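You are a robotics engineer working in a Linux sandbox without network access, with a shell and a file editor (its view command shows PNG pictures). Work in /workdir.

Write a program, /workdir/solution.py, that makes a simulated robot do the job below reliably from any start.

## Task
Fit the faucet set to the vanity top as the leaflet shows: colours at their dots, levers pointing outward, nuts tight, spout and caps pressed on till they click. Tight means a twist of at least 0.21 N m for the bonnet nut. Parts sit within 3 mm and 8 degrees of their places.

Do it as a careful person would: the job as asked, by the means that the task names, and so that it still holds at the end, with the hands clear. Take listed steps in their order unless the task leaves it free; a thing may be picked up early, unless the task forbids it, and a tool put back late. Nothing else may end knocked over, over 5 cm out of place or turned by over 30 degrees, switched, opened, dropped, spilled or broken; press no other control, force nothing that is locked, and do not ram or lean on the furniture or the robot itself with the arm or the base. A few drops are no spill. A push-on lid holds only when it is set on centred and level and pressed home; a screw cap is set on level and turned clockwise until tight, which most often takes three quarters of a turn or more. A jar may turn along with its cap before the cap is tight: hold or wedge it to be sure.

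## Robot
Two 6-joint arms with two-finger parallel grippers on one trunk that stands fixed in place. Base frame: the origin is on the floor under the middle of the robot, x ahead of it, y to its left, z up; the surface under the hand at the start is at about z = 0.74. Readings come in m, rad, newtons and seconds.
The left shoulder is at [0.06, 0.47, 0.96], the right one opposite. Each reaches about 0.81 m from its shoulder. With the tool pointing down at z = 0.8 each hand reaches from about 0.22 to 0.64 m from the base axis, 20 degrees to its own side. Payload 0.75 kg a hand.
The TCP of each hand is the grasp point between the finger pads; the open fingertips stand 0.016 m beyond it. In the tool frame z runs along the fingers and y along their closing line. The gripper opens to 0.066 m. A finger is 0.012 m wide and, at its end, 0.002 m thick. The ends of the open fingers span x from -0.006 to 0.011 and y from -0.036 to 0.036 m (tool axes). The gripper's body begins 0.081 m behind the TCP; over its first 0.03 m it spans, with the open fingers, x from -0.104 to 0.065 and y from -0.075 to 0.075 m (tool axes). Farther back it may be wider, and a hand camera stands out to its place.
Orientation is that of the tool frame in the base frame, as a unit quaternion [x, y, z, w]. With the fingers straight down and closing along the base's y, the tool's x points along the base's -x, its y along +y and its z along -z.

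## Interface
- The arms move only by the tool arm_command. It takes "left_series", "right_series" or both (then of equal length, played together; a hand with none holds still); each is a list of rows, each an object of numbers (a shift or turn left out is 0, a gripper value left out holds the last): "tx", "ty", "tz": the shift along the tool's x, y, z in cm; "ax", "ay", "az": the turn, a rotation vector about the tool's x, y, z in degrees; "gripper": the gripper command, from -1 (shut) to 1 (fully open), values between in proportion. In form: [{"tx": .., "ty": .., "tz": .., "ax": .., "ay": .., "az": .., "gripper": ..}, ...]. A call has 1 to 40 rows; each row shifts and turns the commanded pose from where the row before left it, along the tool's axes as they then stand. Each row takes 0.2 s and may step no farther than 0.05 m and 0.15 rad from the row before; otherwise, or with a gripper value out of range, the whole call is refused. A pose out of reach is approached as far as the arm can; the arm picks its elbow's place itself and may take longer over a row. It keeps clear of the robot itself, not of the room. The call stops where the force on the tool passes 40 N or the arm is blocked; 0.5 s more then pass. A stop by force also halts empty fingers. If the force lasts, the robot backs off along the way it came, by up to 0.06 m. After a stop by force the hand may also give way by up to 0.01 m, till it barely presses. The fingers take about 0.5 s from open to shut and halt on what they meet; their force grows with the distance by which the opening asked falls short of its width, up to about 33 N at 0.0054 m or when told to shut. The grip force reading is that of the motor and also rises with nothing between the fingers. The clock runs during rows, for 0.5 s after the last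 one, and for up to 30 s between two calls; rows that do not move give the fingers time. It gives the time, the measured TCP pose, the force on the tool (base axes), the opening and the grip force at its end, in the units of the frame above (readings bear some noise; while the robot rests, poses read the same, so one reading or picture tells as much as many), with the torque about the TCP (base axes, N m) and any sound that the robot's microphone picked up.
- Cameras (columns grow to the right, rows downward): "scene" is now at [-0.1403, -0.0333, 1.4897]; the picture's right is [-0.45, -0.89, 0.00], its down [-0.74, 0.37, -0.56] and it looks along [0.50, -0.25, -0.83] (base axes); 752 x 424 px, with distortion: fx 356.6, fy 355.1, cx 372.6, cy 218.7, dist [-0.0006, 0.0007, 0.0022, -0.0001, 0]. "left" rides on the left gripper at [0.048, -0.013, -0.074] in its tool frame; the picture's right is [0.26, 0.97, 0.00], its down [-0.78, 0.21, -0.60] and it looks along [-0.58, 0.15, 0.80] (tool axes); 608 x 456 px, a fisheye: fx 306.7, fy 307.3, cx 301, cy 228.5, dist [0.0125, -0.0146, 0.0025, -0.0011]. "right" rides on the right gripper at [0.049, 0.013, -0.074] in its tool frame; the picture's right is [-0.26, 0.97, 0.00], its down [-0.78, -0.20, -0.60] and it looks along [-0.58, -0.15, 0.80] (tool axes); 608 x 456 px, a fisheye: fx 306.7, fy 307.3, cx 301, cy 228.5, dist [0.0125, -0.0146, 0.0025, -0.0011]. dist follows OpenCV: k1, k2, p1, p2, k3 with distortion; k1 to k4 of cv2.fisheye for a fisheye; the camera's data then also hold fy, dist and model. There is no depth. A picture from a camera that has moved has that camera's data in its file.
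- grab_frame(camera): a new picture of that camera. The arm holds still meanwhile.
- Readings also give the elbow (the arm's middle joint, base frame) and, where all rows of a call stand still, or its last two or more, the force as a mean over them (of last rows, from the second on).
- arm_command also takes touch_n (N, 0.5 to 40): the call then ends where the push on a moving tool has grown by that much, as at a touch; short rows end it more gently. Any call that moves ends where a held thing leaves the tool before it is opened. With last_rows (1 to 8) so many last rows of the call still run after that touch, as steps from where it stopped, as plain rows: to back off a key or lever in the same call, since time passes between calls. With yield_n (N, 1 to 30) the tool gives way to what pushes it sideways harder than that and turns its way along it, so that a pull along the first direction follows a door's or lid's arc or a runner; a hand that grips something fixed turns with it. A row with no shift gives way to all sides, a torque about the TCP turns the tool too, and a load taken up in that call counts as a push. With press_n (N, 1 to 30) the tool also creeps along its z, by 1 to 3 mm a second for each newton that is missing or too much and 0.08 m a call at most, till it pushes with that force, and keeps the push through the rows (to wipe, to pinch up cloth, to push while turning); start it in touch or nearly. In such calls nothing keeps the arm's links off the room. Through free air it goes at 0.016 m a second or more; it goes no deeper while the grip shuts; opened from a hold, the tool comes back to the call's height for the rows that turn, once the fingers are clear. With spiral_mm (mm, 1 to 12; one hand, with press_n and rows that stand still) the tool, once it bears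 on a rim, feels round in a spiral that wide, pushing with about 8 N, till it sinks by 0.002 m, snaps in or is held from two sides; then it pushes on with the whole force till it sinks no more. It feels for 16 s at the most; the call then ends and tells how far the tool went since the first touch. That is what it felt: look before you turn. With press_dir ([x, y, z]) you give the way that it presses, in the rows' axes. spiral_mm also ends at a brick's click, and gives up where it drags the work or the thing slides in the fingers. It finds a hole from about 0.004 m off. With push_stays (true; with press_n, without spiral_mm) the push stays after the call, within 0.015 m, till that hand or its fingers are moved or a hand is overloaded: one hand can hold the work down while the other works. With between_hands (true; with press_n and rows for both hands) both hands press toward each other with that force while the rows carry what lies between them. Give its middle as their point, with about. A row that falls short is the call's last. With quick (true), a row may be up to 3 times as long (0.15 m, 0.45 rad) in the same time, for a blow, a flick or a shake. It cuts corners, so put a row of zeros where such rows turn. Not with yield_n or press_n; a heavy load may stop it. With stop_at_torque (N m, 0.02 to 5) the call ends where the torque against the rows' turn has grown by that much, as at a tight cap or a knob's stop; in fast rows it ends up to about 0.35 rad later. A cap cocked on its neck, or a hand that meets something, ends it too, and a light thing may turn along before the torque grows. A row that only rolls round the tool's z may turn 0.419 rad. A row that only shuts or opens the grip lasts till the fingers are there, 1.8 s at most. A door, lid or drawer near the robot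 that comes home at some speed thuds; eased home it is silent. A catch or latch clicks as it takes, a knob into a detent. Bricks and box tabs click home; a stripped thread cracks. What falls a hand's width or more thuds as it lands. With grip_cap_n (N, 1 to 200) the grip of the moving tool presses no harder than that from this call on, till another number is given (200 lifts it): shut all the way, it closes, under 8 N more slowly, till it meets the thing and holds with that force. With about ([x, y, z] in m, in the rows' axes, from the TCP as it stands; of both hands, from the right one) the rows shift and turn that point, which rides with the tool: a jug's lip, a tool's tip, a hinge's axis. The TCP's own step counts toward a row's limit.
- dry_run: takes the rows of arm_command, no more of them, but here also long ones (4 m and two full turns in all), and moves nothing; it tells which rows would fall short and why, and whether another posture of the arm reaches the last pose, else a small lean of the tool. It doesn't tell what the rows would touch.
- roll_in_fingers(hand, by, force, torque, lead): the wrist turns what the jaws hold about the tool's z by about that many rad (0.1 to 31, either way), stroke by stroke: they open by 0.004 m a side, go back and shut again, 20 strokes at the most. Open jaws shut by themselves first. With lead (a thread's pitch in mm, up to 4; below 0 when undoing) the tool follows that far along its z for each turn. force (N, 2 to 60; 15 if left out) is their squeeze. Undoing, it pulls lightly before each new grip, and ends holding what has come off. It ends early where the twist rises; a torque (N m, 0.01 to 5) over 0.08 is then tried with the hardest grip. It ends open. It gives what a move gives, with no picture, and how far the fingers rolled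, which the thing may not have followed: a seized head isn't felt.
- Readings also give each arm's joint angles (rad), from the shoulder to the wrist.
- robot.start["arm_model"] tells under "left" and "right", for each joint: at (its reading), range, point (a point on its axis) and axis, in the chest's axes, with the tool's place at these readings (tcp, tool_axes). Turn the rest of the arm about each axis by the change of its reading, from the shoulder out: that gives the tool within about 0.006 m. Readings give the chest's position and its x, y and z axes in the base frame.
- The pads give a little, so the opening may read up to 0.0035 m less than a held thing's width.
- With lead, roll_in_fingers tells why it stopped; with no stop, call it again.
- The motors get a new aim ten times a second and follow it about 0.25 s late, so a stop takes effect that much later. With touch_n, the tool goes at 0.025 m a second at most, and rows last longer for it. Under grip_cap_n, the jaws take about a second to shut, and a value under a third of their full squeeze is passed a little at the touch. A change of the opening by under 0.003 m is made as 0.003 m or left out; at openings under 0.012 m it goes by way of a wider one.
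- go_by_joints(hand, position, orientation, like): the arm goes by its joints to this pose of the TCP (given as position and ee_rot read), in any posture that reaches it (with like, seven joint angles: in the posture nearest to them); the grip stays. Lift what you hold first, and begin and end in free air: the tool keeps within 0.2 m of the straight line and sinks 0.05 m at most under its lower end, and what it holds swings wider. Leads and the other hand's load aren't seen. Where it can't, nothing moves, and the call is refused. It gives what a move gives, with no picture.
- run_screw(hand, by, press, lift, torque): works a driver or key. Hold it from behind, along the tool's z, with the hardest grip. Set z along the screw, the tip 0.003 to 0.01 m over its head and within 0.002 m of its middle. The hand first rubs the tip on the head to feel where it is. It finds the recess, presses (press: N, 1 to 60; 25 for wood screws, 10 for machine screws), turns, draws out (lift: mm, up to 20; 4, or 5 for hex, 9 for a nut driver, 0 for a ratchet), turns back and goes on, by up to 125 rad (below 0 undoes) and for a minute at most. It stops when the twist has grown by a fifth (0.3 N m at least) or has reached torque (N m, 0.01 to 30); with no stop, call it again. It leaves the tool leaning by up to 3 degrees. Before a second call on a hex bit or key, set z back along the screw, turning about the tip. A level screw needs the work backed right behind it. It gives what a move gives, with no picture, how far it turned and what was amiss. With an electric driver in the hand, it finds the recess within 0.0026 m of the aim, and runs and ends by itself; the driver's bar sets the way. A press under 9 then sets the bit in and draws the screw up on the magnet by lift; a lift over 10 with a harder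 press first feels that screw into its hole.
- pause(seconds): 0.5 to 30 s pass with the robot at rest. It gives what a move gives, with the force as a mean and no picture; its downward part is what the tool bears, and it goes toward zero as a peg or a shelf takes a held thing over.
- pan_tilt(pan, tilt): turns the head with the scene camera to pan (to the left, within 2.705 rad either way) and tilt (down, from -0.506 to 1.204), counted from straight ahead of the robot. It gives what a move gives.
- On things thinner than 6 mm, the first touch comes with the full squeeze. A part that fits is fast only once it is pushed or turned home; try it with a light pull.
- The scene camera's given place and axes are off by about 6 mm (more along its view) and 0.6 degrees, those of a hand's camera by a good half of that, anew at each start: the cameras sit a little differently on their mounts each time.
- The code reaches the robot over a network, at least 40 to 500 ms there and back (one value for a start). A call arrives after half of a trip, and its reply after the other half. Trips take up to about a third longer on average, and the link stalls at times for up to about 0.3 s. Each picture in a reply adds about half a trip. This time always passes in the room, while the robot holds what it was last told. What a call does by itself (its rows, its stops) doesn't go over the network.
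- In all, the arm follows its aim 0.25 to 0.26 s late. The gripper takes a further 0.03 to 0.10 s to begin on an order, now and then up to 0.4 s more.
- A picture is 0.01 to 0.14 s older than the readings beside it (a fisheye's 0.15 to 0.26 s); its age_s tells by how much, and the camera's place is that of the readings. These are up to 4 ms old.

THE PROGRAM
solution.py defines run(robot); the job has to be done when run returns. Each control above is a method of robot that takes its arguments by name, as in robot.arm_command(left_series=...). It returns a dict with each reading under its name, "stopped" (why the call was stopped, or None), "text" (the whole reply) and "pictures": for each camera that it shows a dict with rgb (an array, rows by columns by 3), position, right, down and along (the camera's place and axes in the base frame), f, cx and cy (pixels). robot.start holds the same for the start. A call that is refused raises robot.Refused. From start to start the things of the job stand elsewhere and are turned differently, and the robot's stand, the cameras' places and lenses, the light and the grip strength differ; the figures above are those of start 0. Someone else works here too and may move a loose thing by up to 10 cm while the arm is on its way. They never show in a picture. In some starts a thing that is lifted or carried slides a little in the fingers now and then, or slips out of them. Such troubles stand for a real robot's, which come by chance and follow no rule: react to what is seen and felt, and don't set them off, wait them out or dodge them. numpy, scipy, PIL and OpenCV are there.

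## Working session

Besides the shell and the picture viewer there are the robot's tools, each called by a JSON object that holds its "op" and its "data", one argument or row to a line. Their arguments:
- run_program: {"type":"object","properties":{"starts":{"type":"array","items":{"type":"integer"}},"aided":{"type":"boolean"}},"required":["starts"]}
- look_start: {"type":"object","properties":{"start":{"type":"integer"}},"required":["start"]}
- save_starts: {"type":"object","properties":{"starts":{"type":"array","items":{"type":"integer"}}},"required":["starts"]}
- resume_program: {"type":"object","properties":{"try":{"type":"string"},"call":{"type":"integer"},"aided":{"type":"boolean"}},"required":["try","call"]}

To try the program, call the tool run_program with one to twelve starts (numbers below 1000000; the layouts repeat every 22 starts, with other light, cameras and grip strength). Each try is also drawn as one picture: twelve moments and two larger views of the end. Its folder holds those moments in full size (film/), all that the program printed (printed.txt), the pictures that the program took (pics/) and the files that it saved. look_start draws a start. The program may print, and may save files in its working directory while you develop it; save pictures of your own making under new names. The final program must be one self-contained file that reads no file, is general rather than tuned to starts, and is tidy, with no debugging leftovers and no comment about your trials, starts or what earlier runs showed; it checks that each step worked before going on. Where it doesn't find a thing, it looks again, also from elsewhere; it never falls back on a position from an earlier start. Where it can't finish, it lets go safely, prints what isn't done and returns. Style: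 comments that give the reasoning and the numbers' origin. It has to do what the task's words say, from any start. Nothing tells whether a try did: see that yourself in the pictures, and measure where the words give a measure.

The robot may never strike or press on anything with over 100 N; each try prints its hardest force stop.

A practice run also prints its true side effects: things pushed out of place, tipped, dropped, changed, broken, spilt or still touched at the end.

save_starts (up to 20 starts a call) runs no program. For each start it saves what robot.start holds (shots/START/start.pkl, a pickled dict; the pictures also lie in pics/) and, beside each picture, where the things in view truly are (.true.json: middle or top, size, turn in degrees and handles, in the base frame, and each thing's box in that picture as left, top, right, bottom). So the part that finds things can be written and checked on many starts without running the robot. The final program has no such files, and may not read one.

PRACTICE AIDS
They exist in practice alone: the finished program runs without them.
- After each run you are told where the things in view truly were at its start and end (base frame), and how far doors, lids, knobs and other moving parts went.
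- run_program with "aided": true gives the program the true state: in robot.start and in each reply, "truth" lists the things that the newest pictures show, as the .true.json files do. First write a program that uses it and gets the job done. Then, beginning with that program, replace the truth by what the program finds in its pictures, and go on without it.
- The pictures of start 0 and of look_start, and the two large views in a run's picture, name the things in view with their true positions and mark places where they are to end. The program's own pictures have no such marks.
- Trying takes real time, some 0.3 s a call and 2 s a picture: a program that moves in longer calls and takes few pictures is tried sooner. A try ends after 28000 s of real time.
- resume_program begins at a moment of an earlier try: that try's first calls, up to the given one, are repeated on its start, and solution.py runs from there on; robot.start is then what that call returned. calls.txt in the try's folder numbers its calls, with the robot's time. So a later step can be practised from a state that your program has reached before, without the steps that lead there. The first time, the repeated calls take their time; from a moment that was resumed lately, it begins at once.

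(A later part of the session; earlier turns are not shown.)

```bash
cd /workdir; wc -l src/* ; cat src/k_plan.py
```

```text
    85 src/a_geom.py
   342 src/c_vision.py
   215 src/d_shapes.py
   315 src/e_arm.py
    64 src/f_room.py
   386 src/g_world.py
     6 src/head.txt
   246 src/k_plan.py
   464 src/m_job.py
    12 src/z_run.py
  2135 total
# ---------------------------------------------------------------- planning

def cloud_of(arm):
    """Points of the hand and of what it holds."""
    points = hand_points(arm.opening)
    return points if arm.load is None else np.r_[points, arm.held(arm.load.kind.points)]


def ascent(arm, start, level):
    """Joint angles from a posture up to a level, as plumb as the arm's reach allows."""
    pose, path = arm.chain.pose(start), [start]
    inward, rise = unit((arm.shoulder - pose.p) * [1, 1, 0]), max(level - pose.p[2], 0)
    for step in np.diff(np.linspace(0, rise, int(np.ceil(rise / 0.025)) + 1)):
        pose = pose.shifted(Z * step)
        for _ in range(40):
            q = arm.reach(pose, 0.03, path[-1])
            if q is not None:
                break
            pose = pose.shifted(inward * 3 * MM)
        else:
            return path
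        path.append(q)
    return path


def route(arm, goal, terrain):
    """The lowest way up, across and down to the goal that clears everything."""
    cloud, end = cloud_of(arm), arm.reach(goal)
    if end is None:
        raise Trouble(f'the {arm.side} hand cannot reach')
    for level in np.arange(TABLE + 0.05, TABLE + 0.45, 0.03):
        up, down = ascent(arm, arm.q, level), ascent(arm, end, level)
        across = arm.sweep(up[-1], down[-1])
        if all(terrain.headroom(arm.chain.pose(q)(cloud), 20 * MM) > 18 * MM for q in [up[-1]] + across):
            return up[1:] + across + down[-2::-1]
    raise Trouble(f'the {arm.side} hand finds no free way')


def strain(arm, q):
    """What a posture costs: a nearly straight elbow or wrist steers badly."""
    return (3 * max(0, 0.9 - q[2] + arm.chain.crook) ** 2 + 6 * max(0, 0.6 - abs(q[4])) ** 2
            + 0.3 * q[3] ** 2 + 0.06 * q[5] ** 2)


def rate(arm, hand, cloud, terrain, rise):
    """The cost of having the hand there and drawing it straight up; infinite if it can't be."""
    if hand.axis[2] > -0.3 or abs(hand.R[2, 1]) > 0.8:   # the fingers have to come down on either side
        return np.inf
    low, high = (arm.reach(hand.shifted(Z * height), 0.04) for height in (-5 * MM, rise))
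    if low is None or high is None or max(abs(low[3]), abs(high[3])) > 1.4 or low[4] * high[4] < 0:
        return np.inf
    points = hand(cloud)
    # The vanity's rim and the robot's stand overhang, so tips that come aslant may reach a little way under them.
    under = (points[:, 2] < TABLE + 28 * MM) & (terrain.height(points, 4 * MM) > DECK - MM)
    points[under, :2] -= hand.axis[:2] * (25 if hand.p[0] < 0.2 else 12) * MM
    squeezes = ((2, 0, np.inf), (2, 1.5, 0.5), (4, 0, 2), (8, 0, 0.7), (20, 0, 0.2))   # mm beside, mm below, cost
    return strain(arm, high) + sum(cost for beside, below, cost in squeezes
                                   if terrain.headroom(points, beside * MM) < below * MM)


class Stop:
    """A pose in which a part rests, or is held aloft for the other hand, and how far it has to
    rise from there to be clear."""

    def __init__(self, pose, clear=0.0, aloft=False):
        self.pose, self.clear, self.aloft = pose, clear, aloft


class Carry:
    """A way to take a part to a stop: the arm, its grip and grasp, and the part's pose at the end."""

    def __init__(self, cost=np.inf, arm=None, grip=None, grasp=None, stop=None, end=None):
        self.cost, self.arm, self.grip, self.grasp, self.stop, self.end = cost, arm, grip, grasp, stop, end


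TURNS = [Pose(R=turn(Z * yaw * DEG)) for yaw in range(0, 360, 15)]


def turns(arm, kind, grip, grasp, stop, terrain):
    """A round part may be turned at will: the turns in which the grasp does at the stop, with
    their costs, the best first."""
    cloud, found = hand_points(grip.gape), []
    for way in TURNS if kind.round else TURNS[:1]:
        hand = stop.pose @ way @ grasp
        cost = rate(arm, hand, cloud, terrain, max(stop.clear, 15 * MM) + 22 * MM)
        if cost < np.inf:
            tilt = np.arccos(min(-hand.axis[2], 1))
            found.append((cost + tilt ** 2 + 0.25 * tilt + hand.R[2, 1] ** 2, way))
    return sorted(found, key=lambda pair: pair[0])


def takings(arm, kind, grips, start, terrain, misses=()):
    """The ways to take a part, the best first. Hand poses like those that have missed cost more."""
    def penalty(hand):
        return sum(3 * np.exp(-norm(hand.twist_to(miss) / np.repeat([0.03, 0.6], 3)) ** 2) for miss in misses)

    found = []
    for grip in grips:
        for grasp in grip.grasps(kind):
            found += cheapest(Carry(cost + grip.cost + penalty(start.pose @ way @ grasp), arm, grip, way @ grasp)
                              for cost, way in turns(arm, kind, grip, grasp, start, terrain))[:1]
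    return cheapest(found)[:20]


def carries(kind, ways, stop, terrain):
    """Those of the ways that also do at the stop, the best first."""
    return cheapest(Carry(taking.cost + cost, taking.arm, taking.grip, taking.grasp, stop, stop.pose @ way)
                    for taking in ways
                    for cost, way in turns(taking.arm, kind, taking.grip, taking.grasp, stop, terrain))


def cheapest(ways):
    return sorted(ways, key=lambda way: way.cost)


class Planner:
    """Finds the next carry on a part's best way to its goal, which only the right arm reaches."""

    def __init__(self, scene, part, goal, misses):
        self.scene, self.part, self.kind, self.goal, self.misses = scene, part, part.kind, goal, misses
        self.right, self.left = scene.arms
        self.terrain, self.fallen = scene.terrain([part]), part.pose.axis[2] < 0.7

    def passes(self, arm):
        return self.kind is PIN and arm is self.left and not self.fallen

    def finish(self, start, giver=None):
        """The best carry from a stop to the goal. At a stop aloft, the giver's hand is in the way."""
        grips, terrain = [grip for grip in GRIPS[self.kind] if not grip.rough], self.terrain
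        if giver:
            terrain = self.scene.terrain([self.part], [giver(body) for body in hand_bodies(OPEN / 2)])
        ways = takings(self.right, self.kind, grips, start, terrain, self.misses)
        return (carries(self.kind, ways, self.goal, terrain) + [Carry()])[0]

    def stops(self, arm):
        """Free places on the table and on the vanity's rim that suit this arm and the right one."""
        kind, stops = self.kind, []
        table = box(range(-260, 41, 30), both(*range(270, 481, 30)), [-85])
        rim = box(range(-180, -50, 30), both(171), [0])[:0 if kind in CARTRIDGES else None]   # they topple easily
        points = sorted(self.scene.vanity.pose(np.r_[table, rim]),
                        key=lambda point: sum((norm(point - a.shoulder) - 0.45) ** 2 for a in (arm, self.right)))
        low = [point for point in points if point[2] < DECK - MM and point[0] > 0.27]

        def free(places, posture):
            body, near = posture(kind.points), self.terrain.height
            return [Stop(posture.shifted(place)) for place in places
                    if near(place + body, 16 * MM).max() < place[2] + MM
                    and near(place + 1.3 * body).min() > place[2] - 2 * MM]

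        if self.passes(arm):
            stops += [Stop(Pose(point + Z * 0.11), aloft=True) for point in low[:6:2]]
        elif kind not in (PIN, SPOUT):
            stops += [stop for yaw in range(0, 1 if kind.round else 360, 90)
                      for stop in free(points, kind.resting(-Z, yaw * DEG))[:16:2 if kind.round else 5]]
        if self.fallen:
            # What has fallen over may have to be laid on its side first, or a lever stood on its hub.
            sides = [*kind.falls[:1 if kind.round else 2]] + [-X] * (kind is LEVER)
            roomy = [point for point in low if self.terrain.height(point, 60 * MM) < DECK - 0.03]
            stops += [stop for posture in kind.postures(sides, 45) for stop in free(roomy, posture)[:8:4]]
        return stops

    def search(self, unseen):
        """Looks two carries ahead. A way on that isn't in sight by then is taken to cost so much."""
        kind, start = self.kind, Stop(self.part.pose, self.part.clear)
        held = [Carry(0.0, arm, arm.grip, arm.held.inv) for arm in self.scene.arms if arm.load]
        best = Carry()
        if not held:
            best = self.finish(start)
        elif self.left.load and kind is PIN:
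            best = self.finish(start, self.left.pose)
        elif self.right.load and not self.right.grip.rough:
            best = (carries(kind, held, self.goal, self.terrain) + [best])[0]
        total, detour = best.cost, 1.5
        for arm in () if total < (np.inf if held else 2) else [held[0].arm] if held else self.scene.arms:
            grips = PASSING if self.passes(arm) else GRIPS[kind]
            stops = self.stops(arm)
            ways = stops and (held or takings(arm, kind, grips, start, self.terrain, self.misses))
            for stop in stops:
                ways = [way for way in ways if way.cost + detour < total]
                for first in carries(kind, ways, stop, self.terrain)[:24 if stop.aloft else 1:2]:
                    if first.cost + detour < total:
                        # The giver is taken to be a little higher, as the part may slide down in its fingers.
                        giver = first.end.shifted(Z * 6 * MM) @ first.grasp if stop.aloft else None
                        rest = self.finish(Stop(first.end), giver).cost
                        if not stop.aloft:   # more upright is better in any case
                            rest = min(rest, 10 if first.end.axis[2] > start.pose.axis[2] + 0.5 else unseen)
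                        if first.cost + detour + rest < total:
                            best, total = first, first.cost + detour + rest
        trace('plan', self.part, best, total)
        return best

    def next_carry(self):
        for unseen in (np.inf, np.inf, 30):
            carry = self.search(unseen)
            if carry.arm:
                return carry
            self.terrain.pare()
        if self.right.load or self.left.load:
            raise Trouble(f'no way was found to carry the {self.kind.name}')
        raise Astray(self.part, self.part.middle, 'lies where no hand can grip it')   # or it was seen amiss


def plan_strokes(arm, nut, terrain):
    """The hand's poses, 5 degrees apart, through the longest clockwise stroke round a nut.
    The farther away the nut is, the more the hand has to be tilted."""
    cloud, best, merit = hand_points(NUT_GRIP.gape), [], 0
    for tilt in np.arange(0, 40, 4) * DEG:
        stroke = []
        for yaw in arm.bearing(nut) + np.arange(100, -101, -5) * DEG:
            hand = Pose(nut) @ NUT_GRIP.grasp(yaw, tilt) @ Pose(X * 2 * MM)   # the nut nearer the wrist's axis
            stroke = stroke + [hand] if rate(arm, hand, cloud, terrain, 14 * MM) < 1.2 else []
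            if len(stroke) / (1 + 8 * tilt) > merit:
                best, merit = stroke, len(stroke) / (1 + 8 * tilt)
    if len(best) < 5:
        raise Trouble('the hand has no room to turn the nut')
    return best


def viewpoint(arm, target, distance, yaw=0.0, tilt=0.0, lean=0.0):
    """A hand pose that has the target in the part of the picture beyond the fingertips; tilted
    further where the arm is too short."""
    bearing = arm.bearing(target)
    for more in np.arange(0, 80, 3) * DEG:
        R = turn(about_z(bearing)[:, 1] * -more) @ hand_axes(bearing + yaw, tilt, lean)
        pose = Pose(target - R @ (arm.mount.p + distance * unit([-0.25, 0, 1])), R)
        if arm.reach(pose, 0.12) is not None:
            return pose
    return None


def lookouts(arm, target, distance, tilts, terrain):
    """Three hand poses from which the target is in plain sight: the nearest, then the most different."""
    eyes, chosen = {}, []
    for yaw, tilt in itertools.product(range(-75, 76, 25), tilts):
        pose = viewpoint(arm, target, distance, yaw * DEG, tilt * DEG)
        if pose and abs(arm.reach(pose)[3]) < 1.2 and terrain.headroom(pose(hand_points(OPEN)), 20 * MM) > 18 * MM:
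            eyes[pose] = pose(arm.mount.p)
    plain = [pose for pose, eye in eyes.items()
             if terrain.headroom(np.linspace(target + 0.04 * unit(eye - target), eye, 40), 8 * MM) > 0]
    while eyes and len(chosen) < min(3, len(eyes)):
        def novelty(pose):
            return min([norm(eyes[pose] - eyes[other]) for other in chosen],
                       default=-0.1 * norm(arm.pose.twist_to(pose))) + (pose in plain)

        chosen.append(max((pose for pose in eyes if pose not in chosen), key=novelty))
    return chosen
```

```bash
cd /workdir; cat src/m_job.py | head -420
```

```text
# ---------------------------------------------------------------- the job

def in_hand_doubt(held, pad, sway):
    """How a part may sit otherwise than thought: the fingers centre it between them, but it can
    slide along them, sway about their closing line and roll on their faces."""
    frame = held.inv @ Pose(pad)
    carry = block_diag(frame.R, frame.R)
    carry[:3, 3:] = np.cross(frame.p, frame.R.T).T
    loose = np.diag([1.5 * MM, 0.8 * MM, 1.5 * MM, 0.4 * DEG, sway, 0.7 * DEG]) ** 2
    return carry @ loose @ carry.T + spread(0, 0, yaw=3 * DEG)


class Job:
    def __init__(self, robot):
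        self.robot = robot
        self.right, self.left = self.arms = Arm(robot, 'right'), Arm(robot, 'left')
        self.scene = Scene(self.arms)
        self.astray, self.misses = None, []
        self.origin = None   # the stop from which the part in hand was taken

    # ---- getting about

    @staticmethod
    def rest_pose(arm):
        return Pose(arm.shoulder + (0.24, 0, 0.12), hand_axes(0))

    def other(self, arm):
        return self.left if arm is self.right else self.right

    def terrain(self, arm, part=None):
        """What stands in this arm's way: the other hand, and all things but the part."""
        other = self.other(arm)
        return self.scene.terrain([part, arm.load], [other.pose(body) for body in hand_bodies(other.opening)])

    def park(self, arm):
        if arm.load is None and norm(arm.pose.p - self.rest_pose(arm).p) > 0.05:
            arm.follow(route(arm, self.rest_pose(arm), self.terrain(arm)))

    def travel(self, arm, goal):
        # Where a part has just changed hands, the right one is on top and has to leave first.
        if arm is self.left or norm(self.left.pose.p - arm.pose.p) > 0.2:
            self.park(self.other(arm))
        arm.follow(route(arm, goal, self.terrain(arm)))
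        self.park(self.other(arm))

    # ---- looking

    def overview(self, asides):
        """Looks down on the table from high up, each time from elsewhere, to find the vanity."""
        # Each view: its target's x and y, its distance, and the hand's yaw, tilt and lean.
        tours = {self.right: [(0.48, -0.15, 0.42, -20, 0, 0), (0.42, -0.25, 0.45, -35, 0, 0),
                              (0.47, -0.33, 0.40, 20, 5, -15), (0.42, -0.4, 0.42, 50, 0, 0)],
                 self.left: [(0.3, 0, 0.36, 20, -15, 10), (0.38, -0.15, 0.42, -20, 0, 0), (0.42, -0.2, 0.45, 25, 0, 0)]}
        views, aside = [], next(asides)
        for arm, tour in tours.items():
            other, snaps = self.other(arm), []
            other.follow(other.sweep(other.q, other.reach(self.rest_pose(other))))
            arm.nudge(-arm.errors)
            for x, y, distance, *angles in tour:
                goal = viewpoint(arm, np.array([x, y + aside, TABLE]), distance, *np.multiply(angles, DEG))
                if goal:
                    arm.follow(arm.sweep(arm.q, arm.reach(goal)))
                snaps.append(arm.snap())
            arm.find_mount(snaps)
            views += [HandView(arm, *snap) for snap in snaps]
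        self.scene.find_vanity(views)
        return views

    def survey(self):
        views = self.persist(self.overview, iter((0, 0.12, -0.1)), tries=3)
        # The parts lie on both sides of the vanity. Each view: its target in the vanity's frame, yaw and tilt.
        tours = {self.left: [(-0.17, 0.24, 60, -24), (-0.24, 0.3, 30, -24), (-0.17, 0.36, 60, -24),
                             (-0.03, 0.42, 30, -24), (-0.03, 0.42, -30, -12)],
                 self.right: [(-0.03, -0.3, -60, -24), (-0.03, -0.24, -30, -24), (-0.17, -0.36, 0, -24),
                              (-0.17, -0.34, 60, -24), (-0.17, -0.44, 55, -24)]}
        closer = []
        for arm, tour in tours.items():
            for x, y, *angles in tour:
                goal = viewpoint(arm, self.scene.vanity.pose((x, y, TABLE - DECK)), 0.35, *np.multiply(angles, DEG))
                if goal:
                    self.persist(self.travel, arm, goal, tries=2)
                closer.append(arm.look())
                self.scene.sight_vanity(closer[-1])
        self.scene.learn_colours(views + closer)
        self.scene.find_leaflet(views)
        if not self.scene.find_parts(views + closer):
            self.persist(self.search_table, tries=2)

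    def areas(self, near):
        """The middles of the patches into which the table falls, the nearest first."""
        middles = self.scene.vanity.pose(np.r_[box((-170, 60), both(290, 480), [-85]), box((-90, 90), [0], [-85])])
        return sorted(middles, key=lambda middle: norm(middle - near))

    def look_round(self, target, distance, tilts=(-24, -5, 15)):
        """Views of a place from several sides, taken as they are asked for."""
        arm = min(self.arms, key=lambda arm: norm(target - arm.shoulder))
        terrain = self.scene.terrain()
        poses = lookouts(arm, target, distance, tilts, terrain)
        for pose in (poses + lookouts(arm, target, distance + 0.04, range(-30, 31, 15), terrain))[:3]:
            self.travel(arm, pose)
            if arm.opening < OPEN - 3 * MM:
                arm.open()
            view = arm.look()
            self.scene.sight_vanity(view)
            yield view

    def search_table(self):
        """Looks again, patch by patch, till the set is complete."""
        for middle in self.areas(self.right.shoulder):
            if self.scene.find_parts(list(self.look_round(middle, 0.3))):
                break

    def choose(self, kind, near):
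        loose = [part for part in self.scene.parts if part.kind is kind and not part.fitted]
        if not loose:
            self.search_table()
            raise Trouble(f'the {kind.name} was not found')
        return min(loose, key=lambda part: norm(part.pose.p - near))

    def hunt(self, goal):
        """Finds the part that has gone astray. It may also be back in its holder, or on its goal."""
        part, last = self.astray.part, self.astray.place
        # A lever jams on its peg or stem at any height, with its handle drooping and turned aside.
        skews = itertools.product(range(0, 13, 4), range(-30, 31, 6)) if part.kind is LEVER else [(0, 0)]
        seats = [Thing(part.kind, rest.pose.shifted(Z * up) @ Pose(R=about_z(yaw * DEG) @ about_y(droop * DEG)),
                       sunk=sunk - up, clear=rest.clear - up)
                 for droop, yaw in skews for rest, sunk in ((part, part.sunk), (goal, -1.0))
                 for up in np.arange(0, max(rest.clear, MM), 5 * MM)]
        for middle in [np.r_[last[:2], min(self.scene.terrain().height(last), DECK)]] + self.areas(last):
            found = self.scene.find_stray(part.kind, list(self.look_round(middle, 0.3)), middle, 0.17, seats)
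            if found:
                views = list(self.look_round(found.middle, 0.17 + np.ptp(part.kind.points) / 2))
                found = self.scene.find_stray(part.kind, views, found.middle, 0.04, seats)
            if found:
                self.astray = None
                return self.scene.enter(views, found)
        raise Trouble(f'the {part.kind.name} is nowhere to be seen')

    def look_in_hand(self, arm):
        """Measures how the part sits in the fingers. One view tells its tilt less well than the
        pose in which it was gripped, which therefore stands unless the part has plainly slid."""
        part, view = arm.load, arm.look()
        shape, pad = part.kind.shape, arm.grip.pad

        def fit(pose, sway):
            starts = [pose @ restart for restart in part.kind.restarts]
            return view.best_fit(shape, starts, in_hand_doubt(arm.held, pad, sway), pose)

        def merit(match):
            """The farther a part is to have slid (m) and swayed (rad), the better it has to fit."""
            slide = (gripped @ Pose(arm.held.inv(pad))).twist_to(match.pose @ Pose(arm.held.inv(pad)))
            return match.score - 4 * norm(slide[:3]) - 0.45 * norm(slide[3:]) + 0.07 * (match is unmoved)

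        gripped = view.hand @ arm.held
        unmoved = fit(gripped, 0.4 * DEG)
        shifts = grid(20 * MM, 0.7 * MM, view.hand.R[:, 0], view.hand.R[:, 2])
        shifts = shifts[(shifts[:, 2] < 6 * MM) & (norm(shifts[:, :2]) < 5 * MM)]   # a slide goes mostly downward
        swayed = [view.hand @ arm.held.turned(turn(Y * angle * DEG), pad) for angle in (0, *both(6, 12, 20))]
        best = max([unmoved] + [fit(view.slide(shape, pose, shifts), 3 * DEG) for pose in swayed], key=merit)
        trace('hand', view, part, best)
        if best.score > 0.35:
            arm.held = view.hand.inv @ best.pose
        view.cover(best.pose(part.kind.points))
        self.scene.sight_vanity(view)

    # ---- carrying

    def pick(self, part, carry):
        arm, grip, handed = carry.arm, carry.grip, self.left.load is part
        grasp, terrain = part.pose @ carry.grasp, self.scene.terrain([part])
        # Fingers that reach under an overhang have to come and go a little flatter than they point.
        roofed = terrain.headroom(grasp(hand_points(grip.gape)), 0) < -30 * MM
        slant = grasp.axis / grasp.axis[2] * [1.3, 1.3, 1] if roofed else Z
        hover = grasp.shifted(slant * (min(part.points[:, 2].max() - grasp(grip.pad)[2], 30 * MM) + 25 * MM))
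        hover = hover.shifted(terrain.leeway(hover(hand_points(grip.gape))))
        roomy = terrain.headroom(hover(hand_points(OPEN)), 8 * MM) > 8 * MM
        arm.grip = grip
        arm.open(OPEN if roomy else grip.gape)
        self.travel(arm, hover)
        before, view = part.middle, arm.look()
        self.scene.unsettle(part, *(4 * MM, 4 * MM, 2 * DEG, 4 * DEG) * handed)
        for corners in fingers(FINGER_BLADE, self.left.opening) * handed:
            view.cover(self.left.pose(corners), 1)
        self.misses.append(grasp)
        if not self.scene.sight(view, part, 0.35) or norm(part.middle - before) > 12 * MM:
            if handed:
                raise Trouble(f'the {part.kind.name} is not seen in the other hand')
            raise Astray(part, before, 'is not where it was')
        arm.open(grip.gape)
        for _ in range(2):   # a joint may break loose as it is relaxed
            arm.ease(part.pose @ carry.grasp, grip.pad, slant)
            arm.relax()
            held, point = arm.pose.inv @ part.pose, carry.grasp(grip.pad)
            if norm(held(point) - grip.pad) < 4 * MM:
                break
        else:
            raise Trouble(f'the fingers did not get down beside the {part.kind.name}')
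        arm.shut(grip.force)
        trace('shut', arm, grip)
        if not max(grip.width - 4 * MM, grip.width / 2) < arm.opening < grip.width + 3 * MM:
            raise Trouble(f'the {part.kind.name} was missed')
        self.misses.pop()
        self.origin = self.origin if handed else Stop(part.pose, part.clear)
        # The fingers have centred the part and set it parallel to their faces.
        held = held.turned(swing(held.R @ grip.axis, held.R @ grip.axis * [1, 0, 1]), held(point))
        arm.load, arm.held = part, held.shifted(-Y * held(point)[1])
        if handed:
            self.release(self.left)
            self.left.move(self.left.pose @ Pose(-Z * 50 * MM))
        lifted = arm.pose.shifted(slant * max(35 * MM, part.clear + 12 * MM))
        lifted = lifted.shifted(terrain.leeway(lifted(cloud_of(arm))) * (part.clear == 0))
        arm.move(lifted, 0.04)
        if arm.pose.p[2] < lifted.p[2] - 6 * MM:   # the arm sags under a heavy part
            arm.move(lifted, 0.04, steady=True)

    def poise(self, carry):
        """Brings the part's foot plumb over its place, just clear of it."""
        arm, above = carry.arm, carry.end.shifted(Z * (carry.stop.clear + 4 * MM))
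        if carry.stop.clear and carry.grip.axis[0]:   # pushed down by its handle, a lever locks unless that is held high
            above = above @ Pose(R=about_y(-3.5 * DEG))
        self.travel(arm, above.shifted(Z * 16 * MM) @ arm.held.inv)
        self.look_in_hand(arm)
        arm.ease(above @ arm.held.inv, arm.held.p)

    @staticmethod
    def lower(arm, place, gate, free):
        """Lets the part down in short steps until it bears, which is when the push exceeds the free
        one. It is steered till it is in its gate. Gives its foot's height over its place."""
        for _ in range(40):
            off = place - arm.pose(arm.held.p)
            height = -off[2]
            trace('lower', arm, off)
            if arm.push() > free + 2.2 or height < -4 * MM:
                break
            step = np.clip(0.6 * min(height, abs(height - gate)), 2.5 * MM, 6 * MM)
            arm.inch(-Z * step, 0.7 * off * (height > gate - 4 * MM), arm.held.p)
        return height

    @staticmethod
    def release(arm):
        arm.load = None
        arm.relax()
        arm.open(arm.grip.gape)
        if arm.opening < arm.grip.gape - 3 * MM:   # the tips are wedged in something, which they would take along
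            arm.open((arm.opening + arm.grip.width) / 2)
            arm.move(arm.pose.shifted(Z * 8 * MM), 0.02)
            arm.open(arm.grip.gape)

    @staticmethod
    def withdraw(arm, part):
        arm.follow(ascent(arm, arm.q, part.points[:, 2].max() + 35 * MM)[1:])

    def set_down(self, carry):
        arm, part = carry.arm, carry.arm.load
        self.lower(arm, carry.end.p, 5 * MM, arm.free_push())
        part.put(Pose([*arm.pose(arm.held.p)[:2], carry.end.p[2]], carry.end.R))
        self.release(arm)
        self.withdraw(arm, part)

    def fetch(self, part, goal):
        """Brings the part over its goal in the right hand, by way of other stops if need be."""
        for _ in range(5):
            for arm in self.arms:
                if arm.load:
                    part.put(arm.pose @ arm.held)
            carry = Planner(self.scene, part, goal, self.misses).next_carry()
            if carry.arm.load is None:
                self.pick(part, carry)
            self.poise(carry)
            if carry.stop is goal:
                return carry
            if not carry.stop.aloft:
                self.set_down(carry)
        raise Trouble(f'the {part.kind.name} could not be brought over')

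    # ---- fitting

    @staticmethod
    def grip_nut(arm, stroke):
        """Turns the open hand back to the start of the stroke and grips there."""
        now = np.argmin([norm(arm.pose.twist_to(hand)[3:]) for hand in stroke])
        back = [hand.shifted(Z * 12 * MM) for hand in stroke[now::-1]]
        arm.follow(arm.line(arm.pose, back[0], 0.05) + [arm.reach(hand) for hand in back])
        arm.ease(stroke[0], NUT_GRIP.pad)
        arm.shut(HARDEST)
        if abs(arm.opening - NUT_GRIP.width) > 4 * MM:
            raise Trouble('the bonnet nut was missed')

    def tighten(self, nut, home):
        arm, foot = self.right, home.p + Z * 2 * MM   # halfway down its thread
        stroke, snug, turned = plan_strokes(arm, foot, self.scene.terrain([nut])), False, 0
        trace('strokes', len(stroke), np.arccos(-stroke[0].axis[2]) / DEG)
        arm.grip = NUT_GRIP
        arm.open(NUT_GRIP.gape)
        self.travel(arm, stroke[0].shifted(Z * 12 * MM))
        while turned < 6 * 360:   # the thread has some three turns
            self.grip_nut(arm, stroke)
            start, held, twists = arm.pose, arm.pose.inv(foot), []
            # The fingers slip and wander off a tight nut, so the turn goes in short pieces, and
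            # in very short ones from a fresh grip once the nut has met resistance.
            pieces = np.arange(1.5, 21, 1.5)[:, None] if snug else np.array_split(
                np.arange(1, len(stroke)) * 5, int(np.ceil(len(stroke) / 5 - 0.2)))
            aims = [arm.aim()]
            for angles in pieces:
                aims = aims[-1:] + [arm.chain.joints(start.turned(turn(-Z * angle * DEG), foot)) + BEARING
                                    for angle in angles]
                stopped = arm.drive(aims, stop_at_torque=1.0 if snug else 0.25)
                twists.append(arm.torque[2])
                wandered = norm((arm.pose(held) - foot)[:2]) > 3.5 * MM
                trace('turn', arm, foot - arm.pose(held))
                if stopped or wandered or (np.mean(twists[-3:]) > 0.38 if snug else twists[-1] > 0.22):
                    break
            else:
                stopped = wandered = False
            turned += angles[-1]
            arm.relax()
            arm.open(NUT_GRIP.gape)
            # The wrist's own friction, 0.04 N m, is in the reading.
            if snug and np.convolve(twists, np.ones(3) / 3).max() > TIGHT + 0.1:
                if not self.sits(nut, home):
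                    raise Trouble('the bonnet nut binds before it is down')
                return
            snug = bool(stopped or wandered or twists[-1] > 0.22)
        raise Trouble('the bonnet nut does not get tight')

    @staticmethod
    def wiggle(arm, place, radius, push):
        """Rubs the part round its place with a light push, until it sinks."""
        start, inward, led = arm.pose(arm.held.p), arm.bearing(place) + np.pi, np.zeros(2)
        for angle in np.arange(6) * np.pi / 3:
            lead = led + (place + about_z(inward + angle)[:, 0] * radius - arm.pose(arm.held.p))[:2]
            lead *= min(1, (radius + 2 * MM) / norm(lead))   # more would prise a stuck part out of the fingers
            arm.bear(np.clip(push - arm.push(), -2, 2), lead - led, arm.held.p)
            led = lead
            trace('wiggle', arm, place - arm.pose(arm.held.p))
            if arm.pose(arm.held.p)[2] < start[2] - 2 * MM:
                return
        arm.bear(0, -led, arm.held.p)

    def set_on(self, carry):
        arm, part, place = carry.arm, carry.arm.load, carry.end.p
        for attempt in range(3):
            if attempt:
                self.poise(carry)   # it may have slid in the fingers
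            free = arm.free_push()
            for radius in (0, 1.2 * MM, 2 * MM, 3 * MM):
                if radius:
                    self.wiggle(arm, place, radius, free + 3)
                height = self.lower(arm, place, FITS[part.kind].gate - FITS[part.kind].rest, free)
                if height < 2.8 * MM:
                    return
        if height > carry.stop.clear - 10 * MM:
            raise Trouble(f'the {part.kind.name} does not go on')
        # It is on far enough not to fall. Let go, it may right itself, and it can be gripped afresh.
        part.put(arm.pose @ arm.held, clear=carry.stop.clear - height)
        self.release(arm)
        self.withdraw(arm, part)
        raise Astray(part, place, 'has jammed')

    @staticmethod
    def press(arm):
        arm.shut(HARDEST)
        start = arm.pose(arm.grip.pad)
        for _ in range(16):
            trace('press', arm, start - arm.pose(arm.grip.pad))
            if arm.clicked:
                return
            if arm.push() < 26:   # push fits take 24 N at the most
                arm.bear(3, 0.7 * (start - arm.pose(arm.grip.pad)), arm.grip.pad)
        raise Trouble(f'the {arm.load.kind.name} did not click')

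    def sits(self, part, pose):
        """Looks whether the part has that pose."""
        # A lever droops by all the play on its stem, which from the side could pass for a turn.
        droop, tilt = (3.5 * DEG, 1 * DEG) if part.kind is LEVER else (0, 3 * DEG)
        part.pose, seen = pose @ Pose(R=about_y(droop)), False
        self.scene.unsettle(part, 1.2 * MM, 5 * MM, tilt, 6 * DEG)
        for view in self.look_round(part.middle, 0.15 + part.kind.top / 2, tilts=(30,)):
            if self.scene.sight(view, part):
                seen = True
                trace('sits', self, part, part.middle - pose(part.kind.middle), pose.twist_to(part.pose)[3:])
                if part.is_at(pose):
                    return True
        if not seen and not part.fitted:
            raise Astray(part, pose.p, 'is not seen in its place')
        return False

    def place(self, kind, home):
        """Sets a part of this kind on its place, and presses it home if it is a push fit."""
        arm, fit, pressed = self.right, FITS[kind], kind in (*CAPS, SPOUT)
        goal = Stop(home.shifted(Z * (fit.rest - fit.home)), fit.clear - fit.rest)
        part = self.hunt(goal) if self.astray else arm.load or self.left.load or self.choose(kind, home.p)
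        if pressed or arm.load or not part.is_at(goal.pose):
            if not (pressed and arm.load and arm.clicked):
                self.set_on(self.fetch(part, goal))
            trace('down', self, part, home)
            if pressed:
                self.press(arm)
            part.put(home, sunk=-fit.home, clear=goal.clear)
            self.release(arm)
            self.withdraw(arm, part)
            if not pressed and not self.sits(part, goal.pose):
                raise Trouble(f'the {kind.name} does not sit right')
        part.fitted = True
        return part

    # ---- keeping at it

    def recover(self):
        """Opens the fingers that hold nothing."""
        for arm in self.arms:
            if arm.grip and not arm.load and arm.opening < arm.grip.gape - 3 * MM:
                self.release(arm)

    def persist(self, action, *arguments, tries=9):
        for left in range(tries)[::-1]:
            try:
                self.recover()
                return action(*arguments)
            except (Trouble, self.robot.Refused, ValueError) as trouble:   # a fit to a poor view may be singular
```

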